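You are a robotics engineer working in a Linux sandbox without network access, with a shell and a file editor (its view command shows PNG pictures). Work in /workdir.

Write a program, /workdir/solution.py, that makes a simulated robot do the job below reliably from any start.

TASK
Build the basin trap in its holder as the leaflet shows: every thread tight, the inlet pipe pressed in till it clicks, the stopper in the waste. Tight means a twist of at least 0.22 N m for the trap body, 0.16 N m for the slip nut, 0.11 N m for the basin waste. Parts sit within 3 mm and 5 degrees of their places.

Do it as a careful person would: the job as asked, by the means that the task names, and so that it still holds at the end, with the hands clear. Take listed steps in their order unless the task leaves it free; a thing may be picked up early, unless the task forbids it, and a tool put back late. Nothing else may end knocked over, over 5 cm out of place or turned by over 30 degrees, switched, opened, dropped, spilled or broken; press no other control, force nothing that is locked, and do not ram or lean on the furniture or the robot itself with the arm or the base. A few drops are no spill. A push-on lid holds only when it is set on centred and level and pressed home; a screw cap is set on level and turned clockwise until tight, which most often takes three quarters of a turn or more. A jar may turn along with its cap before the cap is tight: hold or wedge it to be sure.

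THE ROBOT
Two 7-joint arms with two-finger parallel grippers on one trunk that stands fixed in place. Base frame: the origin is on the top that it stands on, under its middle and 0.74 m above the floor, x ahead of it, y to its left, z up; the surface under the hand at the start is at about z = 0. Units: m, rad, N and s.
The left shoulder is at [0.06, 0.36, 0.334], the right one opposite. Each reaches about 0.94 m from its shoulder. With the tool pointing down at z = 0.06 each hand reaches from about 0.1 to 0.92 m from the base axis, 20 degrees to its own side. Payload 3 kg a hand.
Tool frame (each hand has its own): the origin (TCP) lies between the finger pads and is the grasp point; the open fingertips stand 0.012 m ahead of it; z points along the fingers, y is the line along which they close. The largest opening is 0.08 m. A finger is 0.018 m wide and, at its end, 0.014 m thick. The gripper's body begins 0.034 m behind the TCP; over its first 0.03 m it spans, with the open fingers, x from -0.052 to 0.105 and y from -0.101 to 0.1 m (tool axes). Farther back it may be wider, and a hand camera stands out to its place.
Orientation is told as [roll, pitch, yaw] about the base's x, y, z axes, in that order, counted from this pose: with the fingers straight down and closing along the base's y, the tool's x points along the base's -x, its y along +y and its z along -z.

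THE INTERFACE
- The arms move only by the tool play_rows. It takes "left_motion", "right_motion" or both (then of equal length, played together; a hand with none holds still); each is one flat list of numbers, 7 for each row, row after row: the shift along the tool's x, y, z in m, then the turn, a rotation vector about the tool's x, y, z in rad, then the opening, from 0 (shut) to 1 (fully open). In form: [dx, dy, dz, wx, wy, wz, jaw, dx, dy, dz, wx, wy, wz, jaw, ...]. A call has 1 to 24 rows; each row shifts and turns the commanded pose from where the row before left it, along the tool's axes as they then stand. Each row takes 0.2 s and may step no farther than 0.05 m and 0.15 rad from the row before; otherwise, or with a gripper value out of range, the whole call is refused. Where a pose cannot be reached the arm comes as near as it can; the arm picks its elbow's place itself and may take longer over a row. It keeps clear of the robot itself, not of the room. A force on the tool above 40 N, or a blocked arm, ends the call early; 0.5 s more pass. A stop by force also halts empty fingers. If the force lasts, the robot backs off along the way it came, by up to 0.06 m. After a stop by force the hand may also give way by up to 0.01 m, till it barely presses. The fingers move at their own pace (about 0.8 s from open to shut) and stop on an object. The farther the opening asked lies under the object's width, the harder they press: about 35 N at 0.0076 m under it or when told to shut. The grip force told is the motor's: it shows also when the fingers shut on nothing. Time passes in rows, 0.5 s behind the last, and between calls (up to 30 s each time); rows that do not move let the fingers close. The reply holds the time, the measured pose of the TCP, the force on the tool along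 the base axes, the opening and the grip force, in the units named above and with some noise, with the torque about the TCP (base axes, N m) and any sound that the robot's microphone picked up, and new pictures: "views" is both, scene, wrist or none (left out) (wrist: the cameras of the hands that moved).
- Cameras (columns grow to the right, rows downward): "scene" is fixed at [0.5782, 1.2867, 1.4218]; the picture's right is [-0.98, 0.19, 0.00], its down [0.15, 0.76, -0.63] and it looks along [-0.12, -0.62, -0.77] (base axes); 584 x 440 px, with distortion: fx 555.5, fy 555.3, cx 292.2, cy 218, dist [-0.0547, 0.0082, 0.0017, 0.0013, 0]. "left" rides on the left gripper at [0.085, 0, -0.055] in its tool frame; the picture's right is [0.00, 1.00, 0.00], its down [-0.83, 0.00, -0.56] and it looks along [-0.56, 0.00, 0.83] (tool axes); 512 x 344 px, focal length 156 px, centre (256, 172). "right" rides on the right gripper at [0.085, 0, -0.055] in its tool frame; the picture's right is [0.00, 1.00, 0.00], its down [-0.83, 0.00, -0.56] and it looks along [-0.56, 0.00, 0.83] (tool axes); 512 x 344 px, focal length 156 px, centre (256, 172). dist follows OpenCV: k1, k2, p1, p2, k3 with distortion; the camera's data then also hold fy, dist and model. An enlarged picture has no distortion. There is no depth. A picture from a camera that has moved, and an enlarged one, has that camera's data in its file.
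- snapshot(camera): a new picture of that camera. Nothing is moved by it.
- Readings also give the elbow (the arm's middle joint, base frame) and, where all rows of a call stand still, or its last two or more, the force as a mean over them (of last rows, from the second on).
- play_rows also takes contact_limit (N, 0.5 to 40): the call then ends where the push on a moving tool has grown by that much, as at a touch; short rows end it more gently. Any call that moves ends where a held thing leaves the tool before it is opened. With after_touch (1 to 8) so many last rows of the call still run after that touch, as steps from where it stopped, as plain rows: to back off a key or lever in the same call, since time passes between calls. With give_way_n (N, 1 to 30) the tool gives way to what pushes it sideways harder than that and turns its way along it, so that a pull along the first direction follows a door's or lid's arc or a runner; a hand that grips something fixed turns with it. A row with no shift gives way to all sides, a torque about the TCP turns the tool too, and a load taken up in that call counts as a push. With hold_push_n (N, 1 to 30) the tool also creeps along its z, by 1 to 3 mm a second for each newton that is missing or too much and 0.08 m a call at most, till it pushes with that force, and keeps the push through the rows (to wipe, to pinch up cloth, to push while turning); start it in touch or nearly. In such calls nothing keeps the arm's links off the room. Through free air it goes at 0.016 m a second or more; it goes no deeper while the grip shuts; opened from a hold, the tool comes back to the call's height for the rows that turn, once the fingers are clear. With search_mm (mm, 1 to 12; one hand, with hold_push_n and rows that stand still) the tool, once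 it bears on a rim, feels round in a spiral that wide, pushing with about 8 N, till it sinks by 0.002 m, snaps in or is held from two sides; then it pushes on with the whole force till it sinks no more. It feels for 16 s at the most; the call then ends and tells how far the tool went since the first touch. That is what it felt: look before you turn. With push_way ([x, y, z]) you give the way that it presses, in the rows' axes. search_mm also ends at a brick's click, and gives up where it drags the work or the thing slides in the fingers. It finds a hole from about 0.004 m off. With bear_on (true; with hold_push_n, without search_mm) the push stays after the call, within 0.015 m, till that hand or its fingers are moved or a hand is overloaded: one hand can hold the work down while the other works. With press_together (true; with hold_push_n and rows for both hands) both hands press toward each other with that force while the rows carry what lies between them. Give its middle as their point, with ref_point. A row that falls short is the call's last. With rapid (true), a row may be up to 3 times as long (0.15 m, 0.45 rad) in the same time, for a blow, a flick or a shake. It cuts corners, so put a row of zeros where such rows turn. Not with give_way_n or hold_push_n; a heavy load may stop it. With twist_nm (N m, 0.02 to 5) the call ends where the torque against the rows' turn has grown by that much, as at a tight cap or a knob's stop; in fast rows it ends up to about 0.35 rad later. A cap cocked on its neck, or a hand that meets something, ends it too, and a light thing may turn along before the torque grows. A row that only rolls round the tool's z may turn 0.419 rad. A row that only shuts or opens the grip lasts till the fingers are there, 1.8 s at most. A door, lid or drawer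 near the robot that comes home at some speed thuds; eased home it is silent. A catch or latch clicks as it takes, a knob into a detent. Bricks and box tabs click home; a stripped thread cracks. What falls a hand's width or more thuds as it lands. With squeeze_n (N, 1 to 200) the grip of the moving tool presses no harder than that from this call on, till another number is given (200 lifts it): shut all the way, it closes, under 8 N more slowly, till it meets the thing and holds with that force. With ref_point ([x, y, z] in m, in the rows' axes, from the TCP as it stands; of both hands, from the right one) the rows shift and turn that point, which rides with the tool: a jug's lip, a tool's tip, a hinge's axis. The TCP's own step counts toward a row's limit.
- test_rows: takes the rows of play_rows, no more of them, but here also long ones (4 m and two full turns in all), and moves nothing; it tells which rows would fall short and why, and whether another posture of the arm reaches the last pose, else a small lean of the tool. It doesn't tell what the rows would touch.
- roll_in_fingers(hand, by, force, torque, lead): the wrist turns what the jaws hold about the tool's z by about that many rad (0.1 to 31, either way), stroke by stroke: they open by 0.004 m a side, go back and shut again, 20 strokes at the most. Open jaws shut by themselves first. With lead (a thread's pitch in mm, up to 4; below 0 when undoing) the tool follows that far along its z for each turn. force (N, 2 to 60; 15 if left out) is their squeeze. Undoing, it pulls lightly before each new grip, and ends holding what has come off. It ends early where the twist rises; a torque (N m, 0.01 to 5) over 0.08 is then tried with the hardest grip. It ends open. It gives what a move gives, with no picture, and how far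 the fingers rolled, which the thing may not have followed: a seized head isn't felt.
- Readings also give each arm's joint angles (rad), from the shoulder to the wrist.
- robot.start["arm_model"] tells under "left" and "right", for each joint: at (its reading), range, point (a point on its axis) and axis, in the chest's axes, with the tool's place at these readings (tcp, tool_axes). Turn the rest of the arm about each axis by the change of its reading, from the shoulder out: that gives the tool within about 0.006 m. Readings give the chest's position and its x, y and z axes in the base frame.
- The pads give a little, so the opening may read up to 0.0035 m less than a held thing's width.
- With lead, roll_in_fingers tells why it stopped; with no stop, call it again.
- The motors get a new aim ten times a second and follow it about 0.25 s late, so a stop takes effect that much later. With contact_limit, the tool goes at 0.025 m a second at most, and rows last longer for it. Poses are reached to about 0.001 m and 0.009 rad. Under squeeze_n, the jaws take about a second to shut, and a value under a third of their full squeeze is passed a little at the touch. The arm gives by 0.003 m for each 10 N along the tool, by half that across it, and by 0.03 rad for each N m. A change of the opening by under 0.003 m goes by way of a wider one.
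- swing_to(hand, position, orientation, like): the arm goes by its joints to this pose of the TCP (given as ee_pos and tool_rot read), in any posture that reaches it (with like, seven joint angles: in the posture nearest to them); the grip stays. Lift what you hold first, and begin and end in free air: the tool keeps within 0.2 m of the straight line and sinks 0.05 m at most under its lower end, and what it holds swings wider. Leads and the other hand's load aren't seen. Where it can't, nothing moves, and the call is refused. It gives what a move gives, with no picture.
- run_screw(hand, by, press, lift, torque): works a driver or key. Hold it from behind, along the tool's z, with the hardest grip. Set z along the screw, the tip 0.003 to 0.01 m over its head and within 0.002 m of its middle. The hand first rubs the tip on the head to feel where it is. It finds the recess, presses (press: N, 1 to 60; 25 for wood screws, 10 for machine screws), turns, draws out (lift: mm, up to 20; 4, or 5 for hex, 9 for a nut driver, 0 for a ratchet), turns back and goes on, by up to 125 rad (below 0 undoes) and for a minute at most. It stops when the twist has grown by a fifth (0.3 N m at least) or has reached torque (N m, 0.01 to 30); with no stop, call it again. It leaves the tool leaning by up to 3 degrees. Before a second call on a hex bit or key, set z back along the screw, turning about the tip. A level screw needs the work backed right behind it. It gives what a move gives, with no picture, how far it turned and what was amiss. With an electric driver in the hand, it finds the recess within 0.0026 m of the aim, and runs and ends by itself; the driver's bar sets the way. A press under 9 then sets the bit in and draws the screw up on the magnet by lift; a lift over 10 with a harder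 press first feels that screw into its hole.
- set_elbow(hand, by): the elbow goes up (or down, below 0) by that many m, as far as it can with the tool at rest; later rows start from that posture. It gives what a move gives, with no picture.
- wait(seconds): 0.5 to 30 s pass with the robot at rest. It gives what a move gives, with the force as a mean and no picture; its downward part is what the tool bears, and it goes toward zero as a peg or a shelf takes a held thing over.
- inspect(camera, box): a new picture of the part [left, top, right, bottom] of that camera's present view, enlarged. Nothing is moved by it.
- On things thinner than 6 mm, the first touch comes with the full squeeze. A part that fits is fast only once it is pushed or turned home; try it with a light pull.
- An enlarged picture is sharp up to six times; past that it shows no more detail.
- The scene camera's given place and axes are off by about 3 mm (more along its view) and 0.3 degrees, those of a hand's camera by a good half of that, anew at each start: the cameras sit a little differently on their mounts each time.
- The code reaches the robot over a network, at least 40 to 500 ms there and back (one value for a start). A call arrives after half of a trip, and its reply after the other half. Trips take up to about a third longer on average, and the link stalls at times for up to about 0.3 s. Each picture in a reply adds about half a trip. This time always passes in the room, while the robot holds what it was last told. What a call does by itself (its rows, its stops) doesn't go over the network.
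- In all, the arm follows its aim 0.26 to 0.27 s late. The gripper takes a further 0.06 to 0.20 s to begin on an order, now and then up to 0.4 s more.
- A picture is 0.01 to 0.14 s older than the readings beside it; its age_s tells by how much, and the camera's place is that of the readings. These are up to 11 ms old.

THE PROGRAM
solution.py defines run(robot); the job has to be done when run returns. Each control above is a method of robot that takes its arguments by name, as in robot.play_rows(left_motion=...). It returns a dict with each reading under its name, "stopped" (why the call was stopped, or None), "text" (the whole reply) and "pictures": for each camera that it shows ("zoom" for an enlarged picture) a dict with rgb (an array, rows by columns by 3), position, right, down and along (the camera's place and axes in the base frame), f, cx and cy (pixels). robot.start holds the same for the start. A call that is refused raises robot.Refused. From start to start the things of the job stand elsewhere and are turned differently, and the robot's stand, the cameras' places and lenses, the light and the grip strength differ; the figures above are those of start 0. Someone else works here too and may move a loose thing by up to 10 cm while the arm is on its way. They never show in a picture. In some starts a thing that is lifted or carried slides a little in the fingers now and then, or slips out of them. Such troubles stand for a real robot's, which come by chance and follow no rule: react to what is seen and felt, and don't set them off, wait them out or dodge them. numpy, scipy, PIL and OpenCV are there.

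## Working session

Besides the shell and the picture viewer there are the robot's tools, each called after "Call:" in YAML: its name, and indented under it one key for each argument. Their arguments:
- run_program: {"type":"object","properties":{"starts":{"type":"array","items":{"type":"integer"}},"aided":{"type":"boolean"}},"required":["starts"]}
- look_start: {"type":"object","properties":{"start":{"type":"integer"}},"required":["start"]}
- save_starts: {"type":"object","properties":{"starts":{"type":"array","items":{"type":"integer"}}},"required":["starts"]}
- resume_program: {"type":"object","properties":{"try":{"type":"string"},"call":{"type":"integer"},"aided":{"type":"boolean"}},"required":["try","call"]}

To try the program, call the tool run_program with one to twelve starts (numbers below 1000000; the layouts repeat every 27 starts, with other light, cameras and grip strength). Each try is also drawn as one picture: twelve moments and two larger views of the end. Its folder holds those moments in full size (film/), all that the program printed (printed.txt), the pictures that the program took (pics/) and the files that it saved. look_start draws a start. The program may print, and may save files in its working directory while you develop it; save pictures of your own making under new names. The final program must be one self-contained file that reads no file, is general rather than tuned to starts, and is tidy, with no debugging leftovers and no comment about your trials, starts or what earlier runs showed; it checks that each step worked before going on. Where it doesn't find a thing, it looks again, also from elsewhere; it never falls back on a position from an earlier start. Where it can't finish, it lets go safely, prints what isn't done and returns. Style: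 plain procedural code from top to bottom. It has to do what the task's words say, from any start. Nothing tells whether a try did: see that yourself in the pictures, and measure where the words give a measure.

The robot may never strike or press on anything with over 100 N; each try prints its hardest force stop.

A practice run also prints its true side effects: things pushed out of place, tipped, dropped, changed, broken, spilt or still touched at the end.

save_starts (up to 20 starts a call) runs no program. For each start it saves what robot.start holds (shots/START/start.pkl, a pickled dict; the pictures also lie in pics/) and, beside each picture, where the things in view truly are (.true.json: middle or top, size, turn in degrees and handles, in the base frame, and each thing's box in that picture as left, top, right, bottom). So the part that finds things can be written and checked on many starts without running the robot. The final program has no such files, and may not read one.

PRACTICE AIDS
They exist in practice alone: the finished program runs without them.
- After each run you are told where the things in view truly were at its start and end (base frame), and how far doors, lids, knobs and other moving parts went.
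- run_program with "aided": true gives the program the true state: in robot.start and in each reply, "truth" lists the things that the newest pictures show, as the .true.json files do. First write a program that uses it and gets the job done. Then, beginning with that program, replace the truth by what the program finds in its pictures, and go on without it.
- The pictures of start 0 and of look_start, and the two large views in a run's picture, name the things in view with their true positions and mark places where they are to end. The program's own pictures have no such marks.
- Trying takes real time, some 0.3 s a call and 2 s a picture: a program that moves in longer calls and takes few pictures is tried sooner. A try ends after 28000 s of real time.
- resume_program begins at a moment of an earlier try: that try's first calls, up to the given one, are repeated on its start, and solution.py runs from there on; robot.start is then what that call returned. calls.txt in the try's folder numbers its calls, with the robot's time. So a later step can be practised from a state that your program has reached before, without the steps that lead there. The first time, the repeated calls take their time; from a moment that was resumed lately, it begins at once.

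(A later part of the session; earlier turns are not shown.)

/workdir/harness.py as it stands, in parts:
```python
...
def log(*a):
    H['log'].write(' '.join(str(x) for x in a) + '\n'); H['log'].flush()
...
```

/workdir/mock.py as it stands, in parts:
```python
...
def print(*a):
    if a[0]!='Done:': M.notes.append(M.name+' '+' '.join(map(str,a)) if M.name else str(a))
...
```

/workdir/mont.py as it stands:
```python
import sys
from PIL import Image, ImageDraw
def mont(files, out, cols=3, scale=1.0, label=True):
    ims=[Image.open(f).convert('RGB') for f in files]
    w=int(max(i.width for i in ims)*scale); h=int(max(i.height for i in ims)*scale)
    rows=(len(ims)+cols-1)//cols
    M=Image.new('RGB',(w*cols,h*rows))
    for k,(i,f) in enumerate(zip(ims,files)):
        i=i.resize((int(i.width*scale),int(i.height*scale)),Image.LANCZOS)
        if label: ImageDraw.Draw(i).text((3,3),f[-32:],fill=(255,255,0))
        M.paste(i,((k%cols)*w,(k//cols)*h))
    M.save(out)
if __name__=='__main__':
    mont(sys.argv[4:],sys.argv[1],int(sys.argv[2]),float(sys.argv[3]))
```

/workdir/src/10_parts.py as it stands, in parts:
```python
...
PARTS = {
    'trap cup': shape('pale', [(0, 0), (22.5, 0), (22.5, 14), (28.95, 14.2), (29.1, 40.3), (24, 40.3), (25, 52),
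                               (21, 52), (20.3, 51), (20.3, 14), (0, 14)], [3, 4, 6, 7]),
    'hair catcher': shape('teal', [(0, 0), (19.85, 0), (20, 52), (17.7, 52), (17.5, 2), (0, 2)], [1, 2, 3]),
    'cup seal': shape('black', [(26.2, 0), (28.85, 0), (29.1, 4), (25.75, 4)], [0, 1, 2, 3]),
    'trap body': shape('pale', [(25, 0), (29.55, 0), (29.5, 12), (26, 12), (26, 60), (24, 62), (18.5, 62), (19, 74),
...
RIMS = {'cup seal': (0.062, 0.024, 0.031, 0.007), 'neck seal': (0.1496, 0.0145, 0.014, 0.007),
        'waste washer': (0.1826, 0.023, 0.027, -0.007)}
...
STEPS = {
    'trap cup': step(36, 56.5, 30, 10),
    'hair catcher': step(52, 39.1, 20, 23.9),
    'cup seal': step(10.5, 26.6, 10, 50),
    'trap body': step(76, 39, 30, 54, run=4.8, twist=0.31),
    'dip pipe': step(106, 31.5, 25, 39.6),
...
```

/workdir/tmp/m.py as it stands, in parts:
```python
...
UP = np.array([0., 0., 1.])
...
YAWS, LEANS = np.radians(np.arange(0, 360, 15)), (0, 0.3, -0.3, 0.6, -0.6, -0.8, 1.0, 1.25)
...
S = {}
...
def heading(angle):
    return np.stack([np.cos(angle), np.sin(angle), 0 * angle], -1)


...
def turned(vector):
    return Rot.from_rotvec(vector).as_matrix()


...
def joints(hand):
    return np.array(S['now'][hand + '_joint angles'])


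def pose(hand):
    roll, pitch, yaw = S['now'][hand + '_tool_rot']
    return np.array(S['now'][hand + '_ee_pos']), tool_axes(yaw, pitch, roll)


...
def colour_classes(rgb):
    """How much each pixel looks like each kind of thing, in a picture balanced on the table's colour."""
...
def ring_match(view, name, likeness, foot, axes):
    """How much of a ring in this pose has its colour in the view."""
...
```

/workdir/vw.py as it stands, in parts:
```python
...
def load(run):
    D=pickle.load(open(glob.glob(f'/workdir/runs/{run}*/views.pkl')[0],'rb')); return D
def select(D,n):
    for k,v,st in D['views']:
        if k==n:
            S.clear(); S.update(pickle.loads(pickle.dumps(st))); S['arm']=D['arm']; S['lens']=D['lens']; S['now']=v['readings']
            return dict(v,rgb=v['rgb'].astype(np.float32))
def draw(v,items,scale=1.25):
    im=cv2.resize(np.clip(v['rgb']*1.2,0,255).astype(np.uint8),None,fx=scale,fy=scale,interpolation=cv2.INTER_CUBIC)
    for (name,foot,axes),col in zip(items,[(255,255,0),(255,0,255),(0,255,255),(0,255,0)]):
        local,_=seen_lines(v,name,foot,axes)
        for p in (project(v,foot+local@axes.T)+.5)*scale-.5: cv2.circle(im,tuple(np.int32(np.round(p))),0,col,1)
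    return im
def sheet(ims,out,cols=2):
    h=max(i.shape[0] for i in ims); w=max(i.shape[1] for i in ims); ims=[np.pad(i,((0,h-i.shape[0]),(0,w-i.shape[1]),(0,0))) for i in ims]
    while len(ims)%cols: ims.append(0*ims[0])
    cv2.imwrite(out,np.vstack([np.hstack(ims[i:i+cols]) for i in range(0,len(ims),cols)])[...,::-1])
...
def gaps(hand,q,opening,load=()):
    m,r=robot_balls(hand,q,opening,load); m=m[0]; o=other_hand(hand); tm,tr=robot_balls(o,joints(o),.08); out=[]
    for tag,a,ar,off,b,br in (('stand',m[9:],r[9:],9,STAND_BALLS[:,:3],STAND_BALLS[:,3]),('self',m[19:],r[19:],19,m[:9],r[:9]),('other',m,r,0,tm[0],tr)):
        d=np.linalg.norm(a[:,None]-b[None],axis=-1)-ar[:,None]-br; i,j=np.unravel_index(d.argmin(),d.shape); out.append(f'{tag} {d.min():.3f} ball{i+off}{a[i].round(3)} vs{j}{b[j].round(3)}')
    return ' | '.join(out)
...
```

```bash
cd /workdir && awk '/== put_on .* cup seal/,/== build_in trap body/' runs/037_start17/log.txt | cut -c1-170 | grep -v "swing\|wait"; python3 vw.py 037_start17; python3 vw.py 037_start7; awk '/== put_on .* basin waste/,/== build_in waste stopper/' runs/037_start7/log.txt | cut -c1-250 | grep -v "inspect\|wait\|swing" | head -60
```

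```text
== put_on left cup seal
116 t=-1.0 inspect l {'box': [182, 162, 325, 258]}  pic#25   
   fit cup seal q=0.61 foot [0.2769 0.0791 0.1049] moved [ 0.1  0.1 -1.1] tilt=0.017 err_mm=[-0.1  0.1  1.9] 
   fit hair catcher q=0.88 foot [0.2758 0.0793 0.0238] moved [ 0.1  0.2 -0.1] tilt=0.004 err_mm=[-0.2  0.3  0.8] 
117 t=187.1 play_rows l {'contact_limit': 6} x1 d=[-1.  -0.7  7.5] w=0.00 jaw=0.000 -> [0.2751 0.0781 0.1087] op=0.0265 F=[0.7, -1.1, -0.6]   
118 t=188.2 play_rows l {'contact_limit': 6} x1 d=[ 0.8 -0.2 12.6] w=-0.01 jaw=0.000 -> [0.2755 0.0793 0.0959] op=0.0265 F=[0.3, 0.9, 0.3]   
119 t=189.1 play_rows l {'contact_limit': 6} x1 d=[-0.   0.6  6.8] w=0.00 jaw=0.000 -> [0.276  0.0783 0.0894] op=0.0265 F=[-0.5, -0.6, 0.6]   
120 t=190.1 play_rows l  x2 d=[ 0.  -0.3  0.2] w=0.00 jaw=0.000 -> [0.2764 0.079  0.0894] op=0.0265 F=[0.4, 0.3, -0.3]   
121 t=191.1 play_rows l  x2 d=[-0.4 -0.1  0.2] w=0.00 jaw=0.000 -> [0.2759 0.0789 0.0889] op=0.0265 F=[0.0, 0.4, 0.3]   
122 t=192.5 play_rows l  x2 d=[0. 0. 0.] w=0.00 jaw=0.062 -> [0.2758 0.0788 0.0889] op=0.0629 F=[0.2, -0.9, 0.6]   
123 t=193.7 play_rows l  x2 d=[0. 0. 0.] w=0.00 jaw=0.069 -> [0.2758 0.0788 0.0889] op=0.0696 F=[-0.4, -0.2, -0.2]   
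== secure left cup seal
124 t=194.6 play_rows l  x1 d=[  0.1   0.  -27. ] w=0.00 jaw=0.069 -> [0.2761 0.0783 0.1163] op=0.0696 F=[-0.5, 0.7, -1.4]   
125 t=-1.0 inspect l {'box': [196, 137, 310, 214]}  pic#26   
   ring None
PRINT Done: cup seal
== build_in trap body
[21, 24, 28, 36, 40, 44, 53, 59, 63, 70, 81, 91, 98, 105, 116, 125, 131, 137, 143, 149, 159, 163, 169, 174, 176, 188, 191, 193, 207, 212, 221, 229, 244, 256, 264, 270, 279, 291, 306, 332, 343, 365, 373, 388, 399, 407, 414, 421, 435, 449, 469, 483, 502, 530, 538, 571, 579, 589, 597, 628, 647, 677, 697, 708, 720, 727]
[21, 25, 28, 36, 40, 43, 53, 59, 62, 73, 78, 87, 94, 102, 113, 122, 127, 133, 137, 139, 152, 160, 169, 178, 190, 202, 211, 216, 225, 236, 243, 251, 262, 271, 278, 283, 292, 302, 309, 318, 330, 339, 348, 355, 368, 399, 440, 450, 460, 472, 481, 488]
== put_on right basin waste
   fit basin waste q=0.80 foot [0.3464 0.1497 0.2049] moved [-0.2  0.8  0.5] tilt=0.003 err_mm=[-0.6  0.7 -0.1] 
   fit inlet pipe q=0.76 foot [0.3471 0.1487 0.1346] moved [-0.   0.2 -0. ] tilt=0.018 err_mm=[1.1 0.7 0.6] 
340 t=621.2 play_rows r {'contact_limit': 6} x1 d=[-0.1  0.7 13.3] w=0.00 jaw=0.000 -> [0.3466 0.148  0.2276] op=0.0565 F=[0.6, -0.6, -2.0]   
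341 t=622.1 play_rows r {'contact_limit': 6} x1 d=[ 0.2 -0.5  7.3] w=-0.00 jaw=0.000 -> [0.3467 0.1483 0.2203] op=0.0565 F=[-0.4, 0.1, -1.8]   
342 t=622.9 play_rows r {'contact_limit': 5} x1 d=[0.  0.  2.8] w=0.00 jaw=0.000 -> [0.3468 0.1483 0.2176] op=0.0565 F=[0.8, -0.8, -2.3]   
343 t=624.6 play_rows r {'hold_push_n': 4} x6 d=[0. 0. 0.] w=0.00 jaw=0.000 -> [0.3468 0.1492 0.2148] op=0.0565 F=[-0.8, -0.9, 2.5]   
== secure right basin waste
344 t=663.4 roll_in_fingers r {'by': 8.592, 'force': 25, 'torque': 0.16, 'lead': 2.4}  -> [0.3469 0.148  0.2121] op=0.0562 F=[-0.5, 0.4, 0.0] STOP the arm has no room for the strokes  rolled 4.416
   TEXT fingers rolled: 4.416 | strokes: 8 | stopped: the arm has no room for the strokes
345 t=664.9 play_rows r  x1 d=[ 1.2 -0.2  0. ] w=0.00 jaw=0.056 -> [0.3469 0.148  0.2121] op=0.0563 F=[-0.5, -0.1, 0.6]   
346 t=666.2 play_rows r  x2 d=[0. 0. 0.] w=0.00 jaw=0.080 -> [0.3469 0.1481 0.212 ] op=0.0798 F=[0.4, 0.2, -0.8]   
347 t=667.2 play_rows r  x2 d=[  0.1  -0.1 -44.1] w=0.00 jaw=0.080 -> [0.3469 0.1481 0.212 ] op=0.0798 F=[0.1, 0.6, 0.0]   
   fit basin waste q=0.79 foot [0.3464 0.1486 0.1774] moved [ 0.1 -0.1 -0.1] tilt=0.002 err_mm=[-0.6 -0.4  0.4] 
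   on_trap basin waste 0.004494425285524268
353 t=678.7 play_rows r  x2 d=[0. 0. 0.] w=0.00 jaw=0.080 -> [0.3468 0.1487 0.2494] op=0.0798 F=[-0.8, -0.2, -0.9]   
354 t=679.5 play_rows r  x1 d=[ 0.   0.  -0.6] w=0.00 jaw=0.080 -> [0.3467 0.1489 0.2505] op=0.0798 F=[0.1, -0.1, 0.4]   
   fit basin waste q=0.69 foot [0.3462 0.1497 0.1767] moved [-0.2  0.1 -0.3] tilt=0.000 err_mm=[-0.8  0.7 -0.3] 
   on_trap basin waste 0.0037454995396148244
356 t=681.3 play_rows r {'contact_limit': 6} x1 d=[-0.8 -0.5 17.8] w=-0.00 jaw=0.080 -> [0.3469 0.1486 0.2325] op=0.0798 F=[-1.0, 0.3, -0.5]   
357 t=682.4 play_rows r {'contact_limit': 6} x1 d=[-1.2 -0.6 12.8] w=-0.00 jaw=0.080 -> [0.3457 0.1507 0.2193] op=0.0798 F=[0.8, -0.2, 0.9]   
358 t=683.3 play_rows r {'contact_limit': 6} x1 d=[0.9 0.6 6.6] w=-0.00 jaw=0.080 -> [0.3456 0.1492 0.213 ] op=0.0798 F=[-0.2, 0.9, -0.6]   
359 t=719.2 roll_in_fingers r {'by': -7.416, 'force': 25, 'torque': 1.0, 'lead': -2.4}  -> [0.3441 0.1487 0.216 ] op=0.0724 F=[1.0, 0.2, 0.7]   rolled -7.418
   TEXT fingers rolled: -7.418 | strokes: 4
360 t=721.2 play_rows r {'squeeze_n': 30} x2 d=[0. 0. 0.] w=0.00 jaw=0.000 -> [0.3441 0.1486 0.216 ] op=0.0577 F=[-0.6, -0.1, 0.1]   
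361 t=722.1 play_rows r {'contact_limit': 2} x4 d=[-0.   0.1 -8. ] w=0.00 jaw=0.000 -> [0.3441 0.1485 0.216 ] op=0.0577 F=[0.5, 0.7, -0.5] STOP stopped in row 2 (right hand): the force on the tool changed by as much as was asked; the commanded pose n
PRINT Trying again: the basin waste does not run down its thread (the arm has no room for the strokes)
362 t=723.1 play_rows r  x2 d=[ -0.1   0.7 -41. ] w=0.00 jaw=0.000 -> [0.3439 0.149  0.2574] op=0.0577 F=[0.4, 0.3, -2.8]   
== secure right basin waste
366 t=729.0 play_rows r  x2 d=[0. 0. 0.] w=0.00 jaw=0.080 -> [0.3442 0.1486 0.2568] op=0.0802 F=[-0.2, 0.4, 0.5]   
367 t=729.8 play_rows r  x1 d=[-0.   0.  -0.2] w=0.00 jaw=0.080 -> [0.3442 0.1485 0.2567] op=0.0802 F=[0.9, -0.7, 0.0]   
   fit basin waste q=0.67 foot [0.3452 0.1503 0.1775] moved [0.1 0.2 0.5] tilt=0.013 err_mm=[-1.8  1.3 -1.5] 
   on_trap basin waste 0.004879408051916776
369 t=731.8 play_rows r {'contact_limit': 6} x1 d=[ 0.5 -2.  22.8] w=0.00 jaw=0.080 -> [0.3455 0.1499 0.2339] op=0.0802 F=[-0.4, -0.2, 0.4]   
370 t=732.9 play_rows r {'contact_limit': 6} x1 d=[ 0.  -0.2 13. ] w=0.00 jaw=0.080 -> [0.3459 0.151  0.2212] op=0.0802 F=[0.1, -0.1, -0.4]   
371 t=733.8 play_rows r {'contact_limit': 6} x1 d=[0.2 1.  7.3] w=0.00 jaw=0.080 -> [0.3454 0.1499 0.2142] op=0.0802 F=[-0.4, -0.1, -0.4]   
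372 t=764.9 roll_in_fingers r {'by': 8.592, 'force': 25, 'torque': 0.16, 'lead': 2.4}  -> [0.3447 0.1486 0.2124] op=0.0709 F=[0.5, -0.6, -0.4]   rolled 8.587
   TEXT fingers rolled: 8.587 | strokes: 4
373 t=765.7 play_rows r  x1 d=[-1.1  1.  -0. ] w=0.00 jaw=0.071 -> [0.346  0.1494 0.2124] op=0.0709 F=[-0.7, -0.2, -0.1]   
374 t=804.3 roll_in_fingers r {'by': 8.592, 'force': 25, 'torque': 0.16, 'lead': 2.4}  -> [0.3442 0.1487 0.2102] op=0.0709 F=[0.5, 0.2, -0.4]   rolled 8.587
   TEXT fingers rolled: 8.587 | strokes: 4
375 t=805.1 play_rows r  x1 d=[-1.6 -0.6  0. ] w=-0.00 jaw=0.071 -> [0.3459 0.1503 0.2105] op=0.0709 F=[0.7, 0.3, -0.3]   
376 t=806.3 play_rows r  x2 d=[0. 0. 0.] w=0.00 jaw=0.080 -> [0.3459 0.1503 0.2104] op=0.0800 F=[-0.5, -0.3, -0.8]   
377 t=807.2 play_rows r  x2 d=[ -0.1  -0.2 -39.6] w=0.00 jaw=0.080 -> [0.3457 0.1498 0.2501] op=0.0800 F=[-0.1, 0.1, -1.1]   
== tighten_waste
387 t=827.7 play_rows l  x2 d=[0. 0. 0.] w=0.00 jaw=0.060 -> [0.4104 0.1853 0.1598] op=0.0602 F=[-0.2, -0.9, -0.4]   
388 t=830.2 play_rows l {'contact_limit': 6} x2 d=[-0.2 -0.  50.2] w=0.00 jaw=0.060 -> [0.3665 0.1596 0.1573] op=0.0602 F=[1.0, -0.1, -0.1]   
389 t=831.3 play_rows l {'contact_limit': 6} x1 d=[ 0.9 -0.2 12.3] w=0.00 jaw=0.060 -> [0.3557 0.1544 0.1552] op=0.0602 F=[0.1, -0.4, -0.7]   
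390 t=832.2 play_rows l {'contact_limit': 6} x1 d=[-0.2  0.6  7.3] w=-0.00 jaw=0.060 -> [0.3497 0.1503 0.1546] op=0.0602 F=[0.1, 0.2, 0.3]   
391 t=833.6 play_rows l {'squeeze_n': 25} x2 d=[0. 0. 0.] w=0.00 jaw=0.000 -> [0.35   0.1501 0.1546] op=0.0311 F=[-0.7, 0.7, -0.5]   
397 t=841.9 play_rows r  x2 d=[0. 0. 0.] w=0.00 jaw=0.080 -> [0.3449 0.1505 0.2499] op=0.0800 F=[-0.7, -0.3, 0.8]   
398 t=842.7 play_rows r  x1 d=[ 0.   0.  -0.1] w=0.00 jaw=0.080 -> [0.3449 0.1505 0.2499] op=0.0800 F=[-0.8, 0.4, 0.1]   
   fit basin waste q=0.74 foot [0.3455 0.1484 0.176 ] moved [-0.2  0.1 -0. ] tilt=0.007 err_mm=[-0.5  0.4 -0. ] 
   on_trap basin waste 0.003173210001547184
400 t=844.4 play_rows r {'contact_limit': 6} x1 d=[-0.8  2.2 17.7] w=-0.00 jaw=0.080 -> [0.345  0.1486 0.2314] op=0.0800 F=[-0.2, -0.3, -0.7]   
401 t=845.5 play_rows r {'contact_limit': 6} x1 d=[ 0.1  0.5 12.2] w=-0.00 jaw=0.080 -> [0.3452 0.1478 0.2205] op=0.0800 F=[-0.3, -0.8, 0.0]   
402 t=846.4 play_rows r {'contact_limit': 6} x1 d=[ 0.4 -0.2  8.3] w=0.01 jaw=0.080 -> [0.3454 0.1479 0.2117] op=0.0800 F=[0.0, 0.3, 0.7]   
403 t=847.8 play_rows r  x4 d=[0. 0. 0.] w=-0.55 jaw=0.080 -> [0.3459 0.148  0.212 ] op=0.0800 F=[0.1, 0.6, 0.5]   
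404 t=850.0 play_rows r {'squeeze_n': 25} x2 d=[0. 0. 0.] w=0.00 jaw=0.000 -> [0.3462 0.1478 0.2115] op=0.0565 F=[0.5, -1.1, -1.0]   
405 t=855.0 play_rows r {'twist_nm': 0.16} x22 d=[0. 0. 0.] w=1.10 jaw=0.000 -> [0.3462 0.1481 0.2111] op=0.0566 F=[0.7, -2.1, 0.2]   
```

```bash
cd /workdir && cat > tmp/d2.py <<'E'
exec(open('/workdir/vw.py').read().split("if __name__")[0])
D=load('037_start7')
for n in (330,339,348,355,368):
    v=select(D,n); print(n,joints('right').round(2),joints('left').round(2),pose('left')[0]); print('   ',gaps('right',joints('right'),.06))
print(S['arm']['right']['range'])
E
python3 tmp/d2.py; sed -n '344,349p' runs/037_start7/calls.txt | cut -c1-200; ls runs/037_start7; python3 vw.py 037_start17 125,174,176,191,193,207 3
```

```text
330 [ 1.29  0.36  0.04  2.31 -0.04  0.47 -2.3 ] [-2.05 -0.1  -0.05  2.15 -0.    1.09 -0.8 ] [-0.2001  0.8072  0.3455]
    stand 0.065 ball18[0.073 0.055 0.347] vs29[-0.05  0.    0.33] | self 0.305 ball20[0.162 0.064 0.294] vs7[ 0.061 -0.319  0.437] | other 0.079 ball33[0.144 0.213 0.174] vs0[0.06  0.36  0.164]
339 [ 1.    0.21  0.05  2.05 -0.01  0.88 -2.08] [-2.05 -0.1  -0.05  2.15 -0.    1.09 -0.8 ] [-0.2007  0.8072  0.3456]
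    stand 0.201 ball11[ 0.086 -0.207  0.627] vs35[-0.104  0.     0.57 ] | self 0.350 ball20[0.304 0.071 0.448] vs8[ 0.079 -0.33   0.5  ] | other 0.179 ball19[0.239 0.107 0.448] vs7[0.074 0.355 0.443]
348 [ 2.27  0.97 -1.45  1.99  1.05  1.24  2.09] [-2.05 -0.1  -0.05  2.15 -0.    1.09 -0.8 ] [-0.2005  0.807   0.3456]
    stand -0.001 ball11[-0.075 -0.084  0.459] vs32[-0.077  0.     0.45 ] | self 0.346 ball20[0.268 0.112 0.419] vs3[ 0.113 -0.315  0.334] | other 0.112 ball18[0.182 0.167 0.439] vs7[0.074 0.355 0.443]
355 [ 1.1   0.2  -0.04  2.04  0.01  0.91 -1.57] [-2.05 -0.1  -0.05  2.15 -0.    1.09 -0.8 ] [-0.2005  0.807   0.3456]
    stand 0.197 ball11[ 0.08  -0.208  0.627] vs35[-0.104  0.     0.57 ] | self 0.351 ball20[0.303 0.072 0.457] vs8[ 0.075 -0.331  0.501] | other 0.177 ball19[0.238 0.11  0.457] vs7[0.074 0.355 0.443]
368 [ 1.07  0.18 -0.01  2.04  0.    0.92 -1.56] [-2.05 -0.1  -0.05  2.15 -0.    1.09 -0.8 ] [-0.2005  0.807   0.3456]
    stand 0.200 ball11[ 0.079 -0.212  0.63 ] vs35[-0.104  0.     0.57 ] | self 0.351 ball20[0.301 0.072 0.464] vs8[ 0.075 -0.333  0.501] | other 0.176 ball19[0.235 0.109 0.464] vs8[0.068 0.345 0.503]
[[-2.8623  2.8623]
 [-1.7279  1.7279]
 [-2.8623  2.8623]
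 [ 0.1047  3.0369]
 [-2.8623  2.8623]
 [-0.576   3.1241]
 [-3.6477  2.0769]]
344 663.4 s roll_in_fingers
345 664.9 s play_rows
346 666.2 s play_rows
347 667.2 s play_rows
348 667.2 s inspect
349 671.8 s swing_to
calls.txt
film
film.png
log.txt
pics
printed.txt
solution.py
state_107_put_on_cup_seal.pkl
state_120_secure_cup_seal.pkl
state_122_build_in_trap_body.pkl
state_132_put_on_trap_body.pkl
state_145_secure_trap_body.pkl
state_152_build_in_dip_pipe.pkl
state_165_put_on_dip_pipe.pkl
state_175_secure_dip_pipe.pkl
state_178_build_in_neck_seal.pkl
state_195_put_on_neck_seal.pkl
state_209_secure_neck_seal.pkl
state_211_build_in_slip_nut.pkl
state_221_put_on_slip_nut.pkl
state_229_secure_slip_nut.pkl
state_236_build_in_inlet_pipe.pkl
state_267_put_on_inlet_pipe.pkl
state_275_secure_inlet_pipe.pkl
state_278_build_in_waste_washer.pkl
state_288_put_on_waste_washer.pkl
state_300_secure_waste_washer.pkl
state_302_build_in_basin_waste.pkl
state_335_put_on_basin_waste.pkl
state_343_secure_basin_waste.pkl
state_362_secure_basin_waste.pkl
state_377_tighten_waste_.pkl
state_43_build_in_trap_cup.pkl
state_440_build_in_waste_stopper.pkl
state_477_put_on_waste_stopper.pkl
state_485_secure_waste_stopper.pkl
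state_58_put_on_trap_cup.pkl
state_70_secure_trap_cup.pkl
state_73_build_in_hair_catcher.pkl
state_83_put_on_hair_catcher.pkl
state_91_secure_hair_catcher.pkl
state_94_build_in_cup_seal.pkl
views.pkl
```

View /workdir/tmp/a.png

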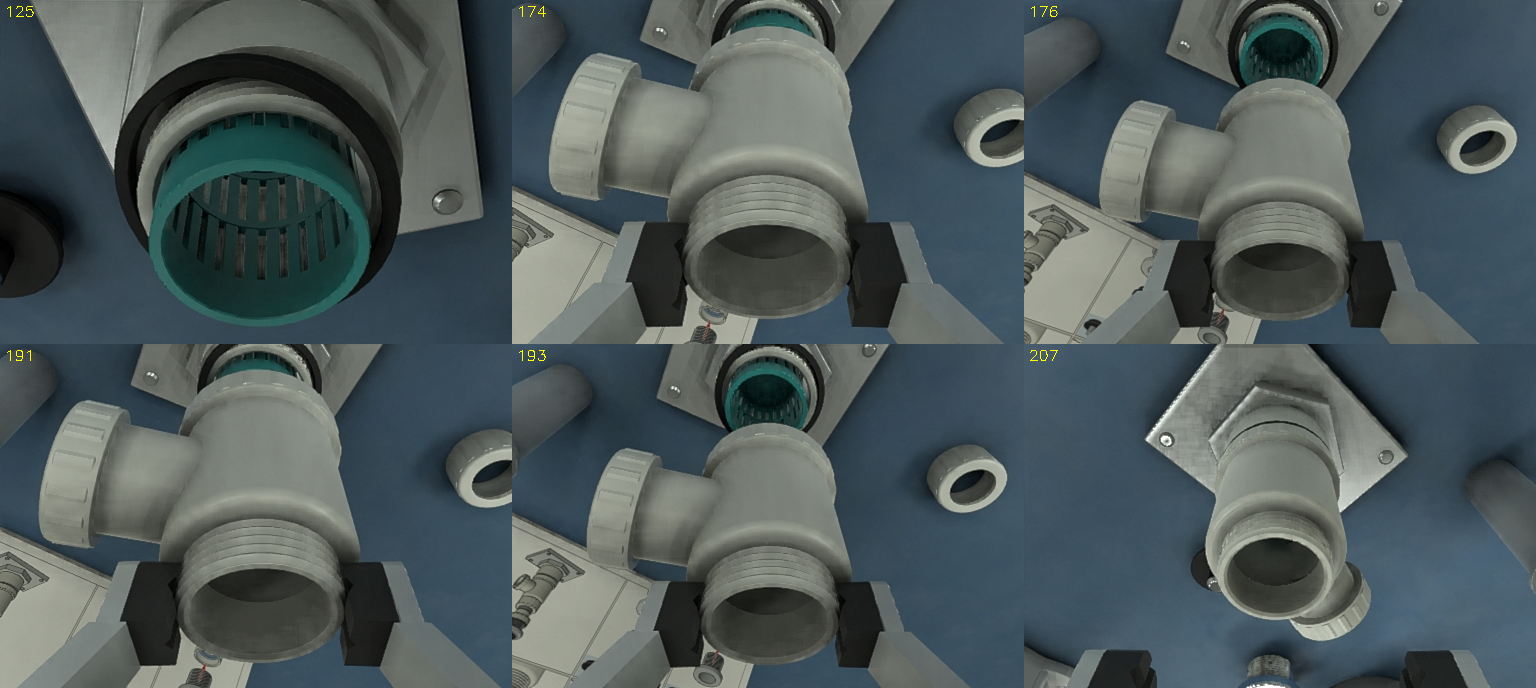

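```bash
cd /workdir && cat > tmp/rings.py <<'E'
exec(open('/workdir/vw.py').read().split("if __name__")[0])
import re
ims=[]
for run in sys.argv[2:]:
    D=load(run); L=open(glob.glob(f'runs/{run}*/log.txt')[0]).read().split('\n'); name=None
    for i,l in enumerate(L):
        if l.startswith('== secure'): name=l.split(' ',3)[3]
        if l.startswith('   ring') and name==sys.argv[1]:
            n=int(L[i-1].split()[0]); v=select(D,n); S['barred']=[]; hand=v['hand']
            rim=np.append(S['things'][name]['foot'][:2],RIMS[name][0]); seat=np.append(rim[:2],STEPS[name]['seat']); radii=PARTS[name]['outline'][:,0]
            likeness = colour_classes(cv2.GaussianBlur(v['rgb'], (0, 0), 1) * S['balance'][hand])[PARTS[name]['colour']]
            down=[max(ring_match(v, name, likeness, seat + aside + height * UP, np.eye(3)) for aside in [0 * UP, *(0.001 * heading(YAWS[::4]))]) for height in (0, 0.002, 0.005)]
            hanging, angle,tilt = max((ring_match(v, name, likeness, rim + (RIMS[name][1] - radius * np.cos(tilt)) * heading(angle)- radius * np.sin(tilt) * UP, turned(tilt * np.cross(heading(angle), UP))), angle,tilt) for angle in YAWS for tilt in (0.05, 0.2, 0.32, 0.45) for radius in (radii.min(), radii.max()))
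            im=draw(v,[],.62); cv2.putText(im,f'{run[4:]} #{n} {"down" if "None" in l else "HANG"}',(4,14),0,.45,(255,255,0),1); cv2.putText(im,f'd={np.round(down,2)} h={hanging:.2f} t={tilt}',(4,205),0,.42,(255,255,0),1); ims.append(im)
sheet(ims,'/workdir/tmp/a.png',5)
E
python3 tmp/rings.py "cup seal" 033_start1 034_start0 034_start12 034_start6 034_start17 037_start6 037_start7 037_start15 037_start17
```

```text
(no output)
```

View /workdir/tmp/a.png

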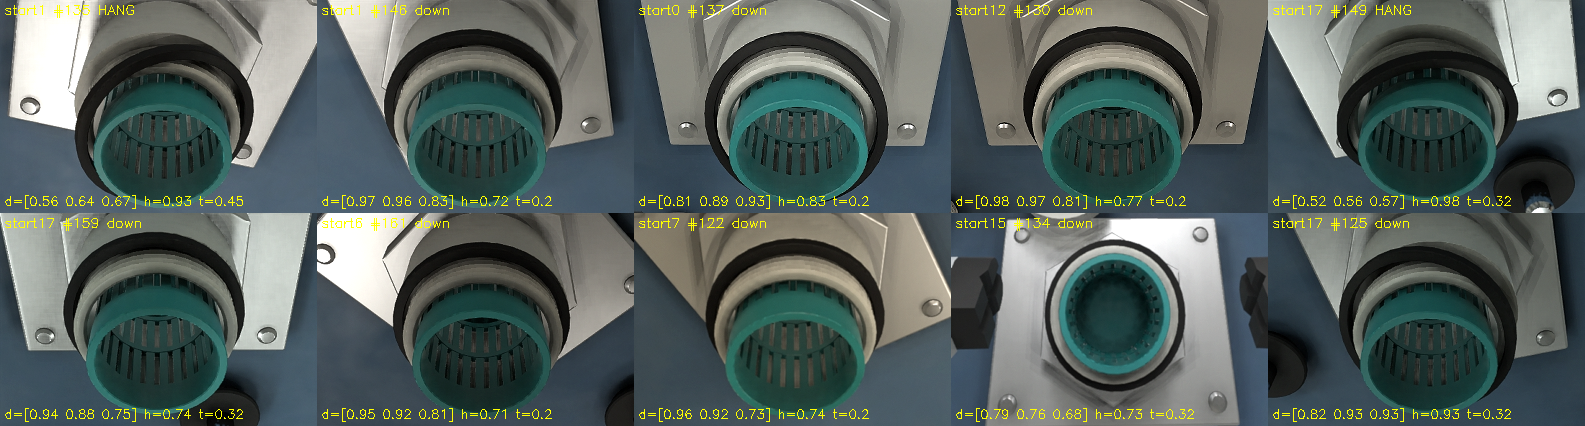

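```bash
cd /workdir && python3 tmp/rings.py "neck seal" 033_start1 034_start0 034_start12 034_start17 037_start6 037_start7 037_start15 037_start17; cp tmp/a.png tmp/a0.png; python3 tmp/rings.py "waste washer" 033_start1 034_start0 034_start12 037_start6 037_start7 037_start15 037_start17;  python3 mont.py tmp/b.png 1 1 tmp/a0.png tmp/a.png
```

```text
(no output)
```

View /workdir/tmp/b.png

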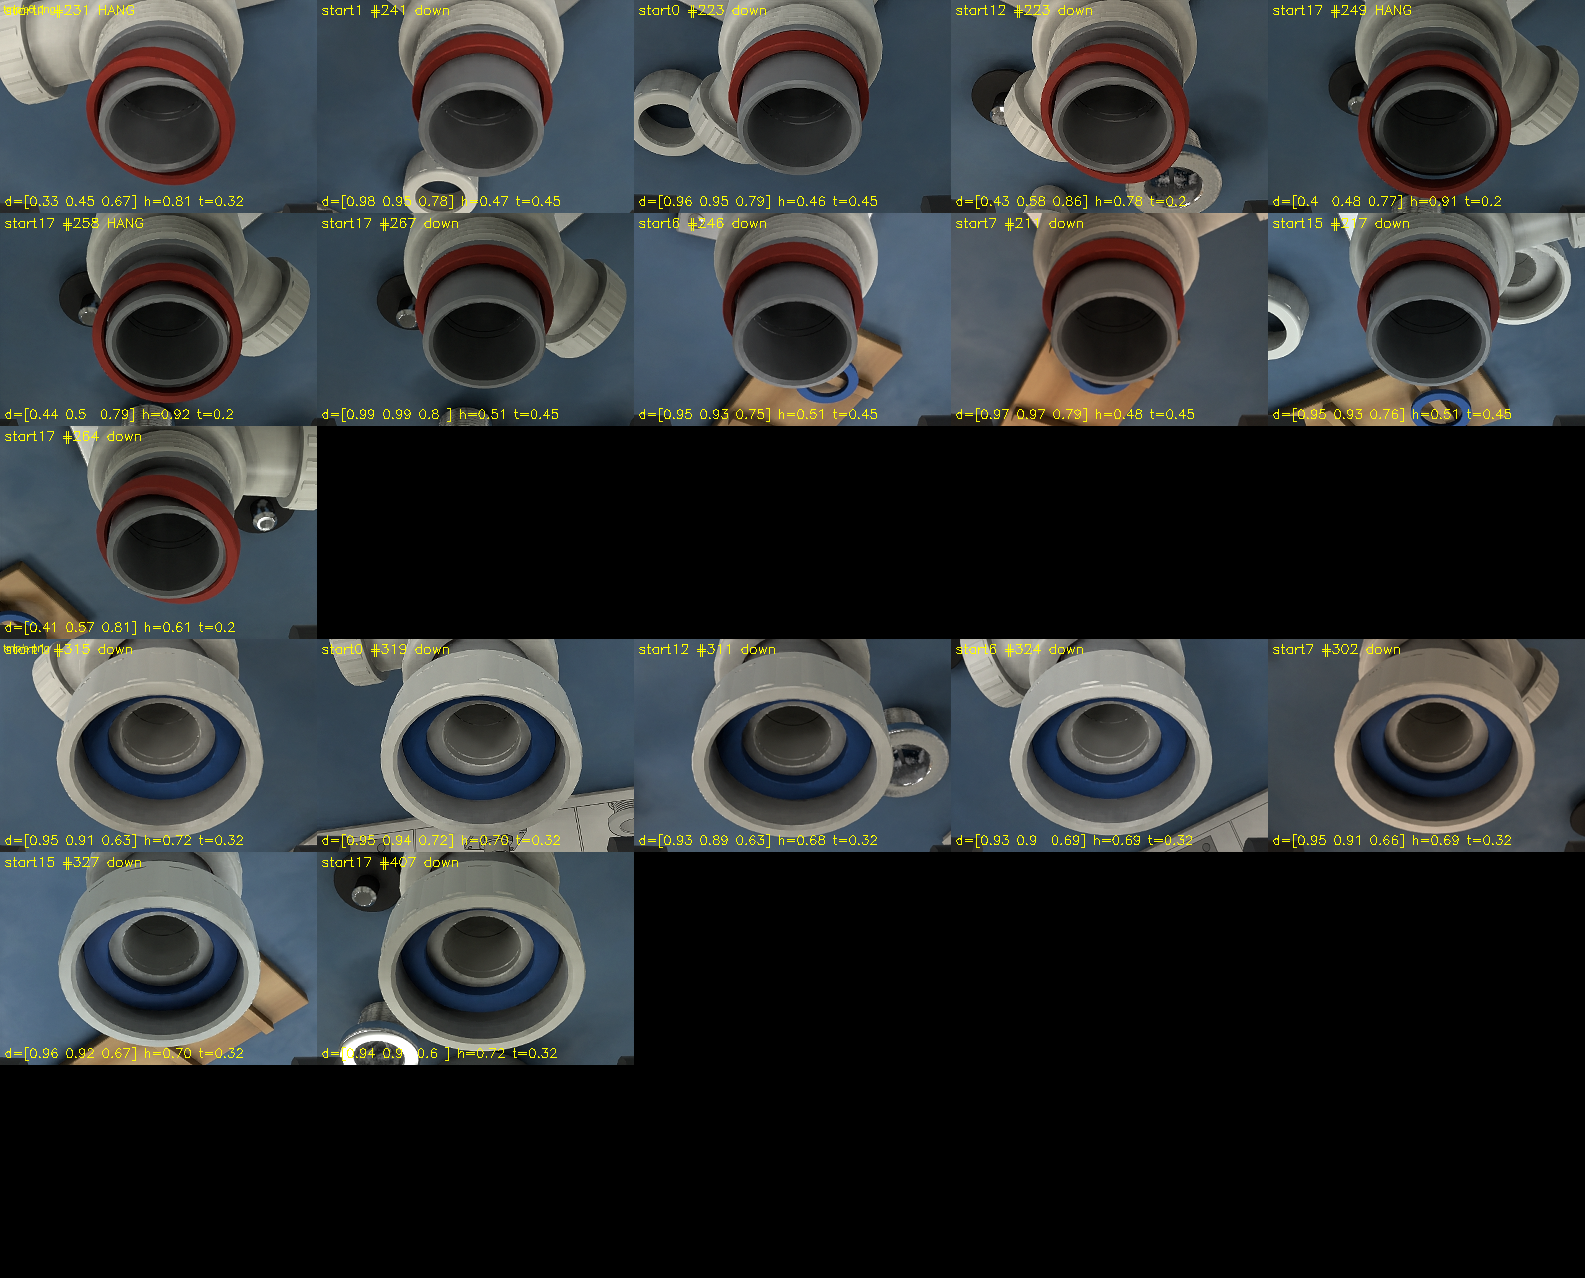

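```bash
cd /workdir && for r in 034_start12 037_start17; do awk '/== put_on .* slip nut/,/== build_in inlet/' runs/$r/log.txt | cut -c1-175 | grep -v "inspect\|wait\|swing\|TEXT" | tail -16; done; cat > tmp/d3.py <<'E'
exec(open('/workdir/vw.py').read().split("if __name__")[0])
ims=[]
D=load('037_start15')
for n in (419,421,428): ims.append(draw(select(D,n),[],1))
D=load('037_start7')
v=select(D,137); ims.append(draw(v,[('hair catcher',np.array([.347,.149,.0239]),np.eye(3))],1))
v=select(D,139); ims.append(draw(v,[('hair catcher',np.array([.347,.149,.0239]),np.eye(3))],1)); ims.append(draw(v,[('hair catcher',np.array([.3482,.1449,.0239]),np.eye(3))],1))
sheet(ims,'/workdir/tmp/a.png',3)
E
python3 tmp/d3.py; grep "fit hair catcher\|fit trap cup" runs/037_start7/log.txt | cut -c1-150
```

```text
245 t=434.2 play_rows r {'contact_limit': 6} x1 d=[-0.6  0.8 13.6] w=-0.00 jaw=0.000 -> [0.2764 0.0779 0.1717] op=0.0492 F=[0.0, 0.4, -0.3]   
246 t=435.1 play_rows r {'contact_limit': 6} x1 d=[-0.6  0.6  5.7] w=0.00 jaw=0.000 -> [0.2781 0.0782 0.1666] op=0.0492 F=[-0.4, 0.1, 0.2]   
247 t=436.2 play_rows r  x2 d=[ 0.6 -0.1  0.3] w=0.00 jaw=0.000 -> [0.2767 0.0784 0.1664] op=0.0492 F=[-0.7, -0.8, 1.2]   
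248 t=438.1 play_rows r {'contact_limit': 5} x5 d=[ 0.2  0.  24.6] w=0.00 jaw=0.000 -> [0.2774 0.0788 0.1421] op=0.0492 F=[0.2, 0.9, -0.8]   
249 t=440.0 play_rows r {'hold_push_n': 4} x6 d=[0. 0. 0.] w=0.00 jaw=0.000 -> [0.2773 0.0787 0.139 ] op=0.0492 F=[-1.1, -1.3, 2.8]   
== secure right slip nut
250 t=480.1 roll_in_fingers r {'by': 9.247, 'force': 25, 'torque': 0.23, 'lead': 2.4}  -> [0.2752 0.0783 0.1356] op=0.0740 F=[0.4, 0.1, -0.1]   rolled 9.25
251 t=480.9 play_rows r  x1 d=[-2.1  0.6  0. ] w=-0.00 jaw=0.074 -> [0.2769 0.079  0.1354] op=0.0740 F=[0.0, 0.7, 0.3]   
252 t=517.4 roll_in_fingers r {'by': 9.247, 'force': 25, 'torque': 0.23, 'lead': 2.4}  -> [0.2768 0.0781 0.1328] op=0.0742 F=[-0.1, 0.3, -0.3] STOP the twist at the wrist rose
253 t=518.3 play_rows r  x1 d=[-0.8  0.2  0. ] w=-0.00 jaw=0.074 -> [0.2772 0.0794 0.133 ] op=0.0742 F=[-0.7, -0.4, 1.0]   
254 t=519.3 play_rows r  x2 d=[0. 0. 0.] w=0.00 jaw=0.074 -> [0.2772 0.0794 0.133 ] op=0.0742 F=[-1.0, -0.1, 0.3]   
255 t=520.4 play_rows r  x2 d=[ -0.1  -0.1 -56.6] w=0.00 jaw=0.074 -> [0.2765 0.0776 0.188 ] op=0.0742 F=[1.0, 0.1, 1.2]   
   fit slip nut q=0.77 foot [0.2765 0.0774 0.1186] moved [ 0.6  0.3 -1. ] tilt=0.005 err_mm=[ 0.5 -0.6  0.6] 
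   on_trap slip nut 0.0006244339901228565
PRINT Done: slip nut
== build_in inlet pipe
280 t=535.7 play_rows r {'contact_limit': 6} x1 d=[-1.  -0.2 13.7] w=-0.00 jaw=0.000 -> [0.2758 0.0775 0.174 ] op=0.0488 F=[-0.6, -0.1, 0.2]   
281 t=536.6 play_rows r {'contact_limit': 6} x1 d=[ 0.2 -0.1  7.4] w=0.00 jaw=0.000 -> [0.2755 0.077  0.166 ] op=0.0488 F=[-0.4, 0.4, -0.3]   
282 t=537.6 play_rows r  x2 d=[ 0.5 -0.  -0.4] w=0.00 jaw=0.000 -> [0.2759 0.0778 0.1662] op=0.0488 F=[0.1, -0.8, -0.8]   
283 t=539.2 play_rows r {'contact_limit': 5} x5 d=[-0.   0.  23.8] w=0.00 jaw=0.000 -> [0.2759 0.0782 0.1421] op=0.0488 F=[0.5, -0.2, 0.0]   
284 t=541.0 play_rows r {'hold_push_n': 4} x6 d=[0. 0. 0.] w=0.00 jaw=0.000 -> [0.276  0.0786 0.1397] op=0.0488 F=[0.5, -1.8, 4.9]   
== secure right slip nut
285 t=575.0 roll_in_fingers r {'by': 9.247, 'force': 25, 'torque': 0.23, 'lead': 2.4}  -> [0.2758 0.0787 0.1372] op=0.0738 F=[0.0, -1.0, -0.1]   rolled 9.25
286 t=575.8 play_rows r  x1 d=[ 0.  -0.2 -0. ] w=-0.00 jaw=0.074 -> [0.2758 0.0787 0.1372] op=0.0738 F=[0.2, -0.1, -0.2]   
287 t=616.8 roll_in_fingers r {'by': 9.247, 'force': 25, 'torque': 0.23, 'lead': 2.4}  -> [0.2761 0.0771 0.1341] op=0.0734 F=[-0.6, 0.2, 0.0] STOP the twist at the wrist rose 
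288 t=617.6 play_rows r  x1 d=[-1.5 -0.4 -0. ] w=0.00 jaw=0.073 -> [0.276  0.079  0.1343] op=0.0734 F=[0.1, -0.5, -0.9]   
289 t=619.1 play_rows r  x2 d=[0. 0. 0.] w=0.00 jaw=0.074 -> [0.2761 0.0787 0.1341] op=0.0740 F=[0.2, -0.3, -0.5]   
290 t=620.3 play_rows r  x2 d=[ -0.1  -0.3 -55.5] w=0.00 jaw=0.074 -> [0.2757 0.0782 0.1898] op=0.0740 F=[-0.7, -0.5, 0.2]   
   fit slip nut q=0.72 foot [0.2761 0.0775 0.1191] moved [ 0.   0.5 -1. ] tilt=0.010 err_mm=[ 0.1 -0.5  1.1] 
   on_trap slip nut 0.0012526907647962121
PRINT Done: slip nut
== build_in inlet pipe
   fit trap cup q=0.92 foot [0.4532 0.2681 0.    ] moved [-0.1  0.3  0. ] tilt=0.000 err_mm=[0.2 0.1 0. ] 
   fit trap cup q=0.78 foot [0.4525 0.2674 0.0766] moved [-0.8  0.4 -0.2] tilt=0.004 err_mm=[-0.5 -0.6  0.6] 
   fit trap cup q=0.65 foot [0.3472 0.1486 0.0446] moved [ 0.4 -0.5  0.2] tilt=0.002 err_mm=[ 0.2 -0.4  0.6] 
   fit trap cup q=0.83 foot [0.3471 0.1489 0.0099] moved [ 0.4  0.4 -0.1] tilt=0.007 err_mm=[ 0.1 -0.1 -0.1] 
   fit hair catcher q=0.90 foot [0.4904 0.1888 0.    ] moved [-0.1 -0.1  0. ] tilt=0.000 err_mm=[ 0.4 -0.2  0. ] 
   fit hair catcher q=0.81 foot [0.347  0.149  0.0842] moved [ 0.6 -0.4  0.3] tilt=0.008 err_mm=[ 1.  -1.   0.2] 
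   fit trap cup q=0.67 foot [0.3469 0.1487 0.0101] moved [ 0.3 -0.2  0.1] tilt=0.005 err_mm=[-0.1 -0.3  0.1] 
   fit hair catcher q=0.96 foot [0.3465 0.1485 0.0231] moved [-0.1  0.2  0.2] tilt=0.001 err_mm=[-0.5 -0.5  0.1] 
   fit hair catcher q=0.86 foot [0.3465 0.149  0.0238] moved [ 0.  -0.  -0.1] tilt=0.001 err_mm=[-0.5 -0.   0.8] 
   fit hair catcher q=0.38 foot [0.3493 0.1463 0.0239] moved [0.3 0.3 0. ] tilt=0.001 err_mm=[ 2.3 -2.7  0.9] 
   fit hair catcher q=0.46 foot [0.3482 0.1449 0.0239] moved [ 0.7 -1.1 -0. ] tilt=0.002 err_mm=[ 1.2 -4.1  0.9] 
```

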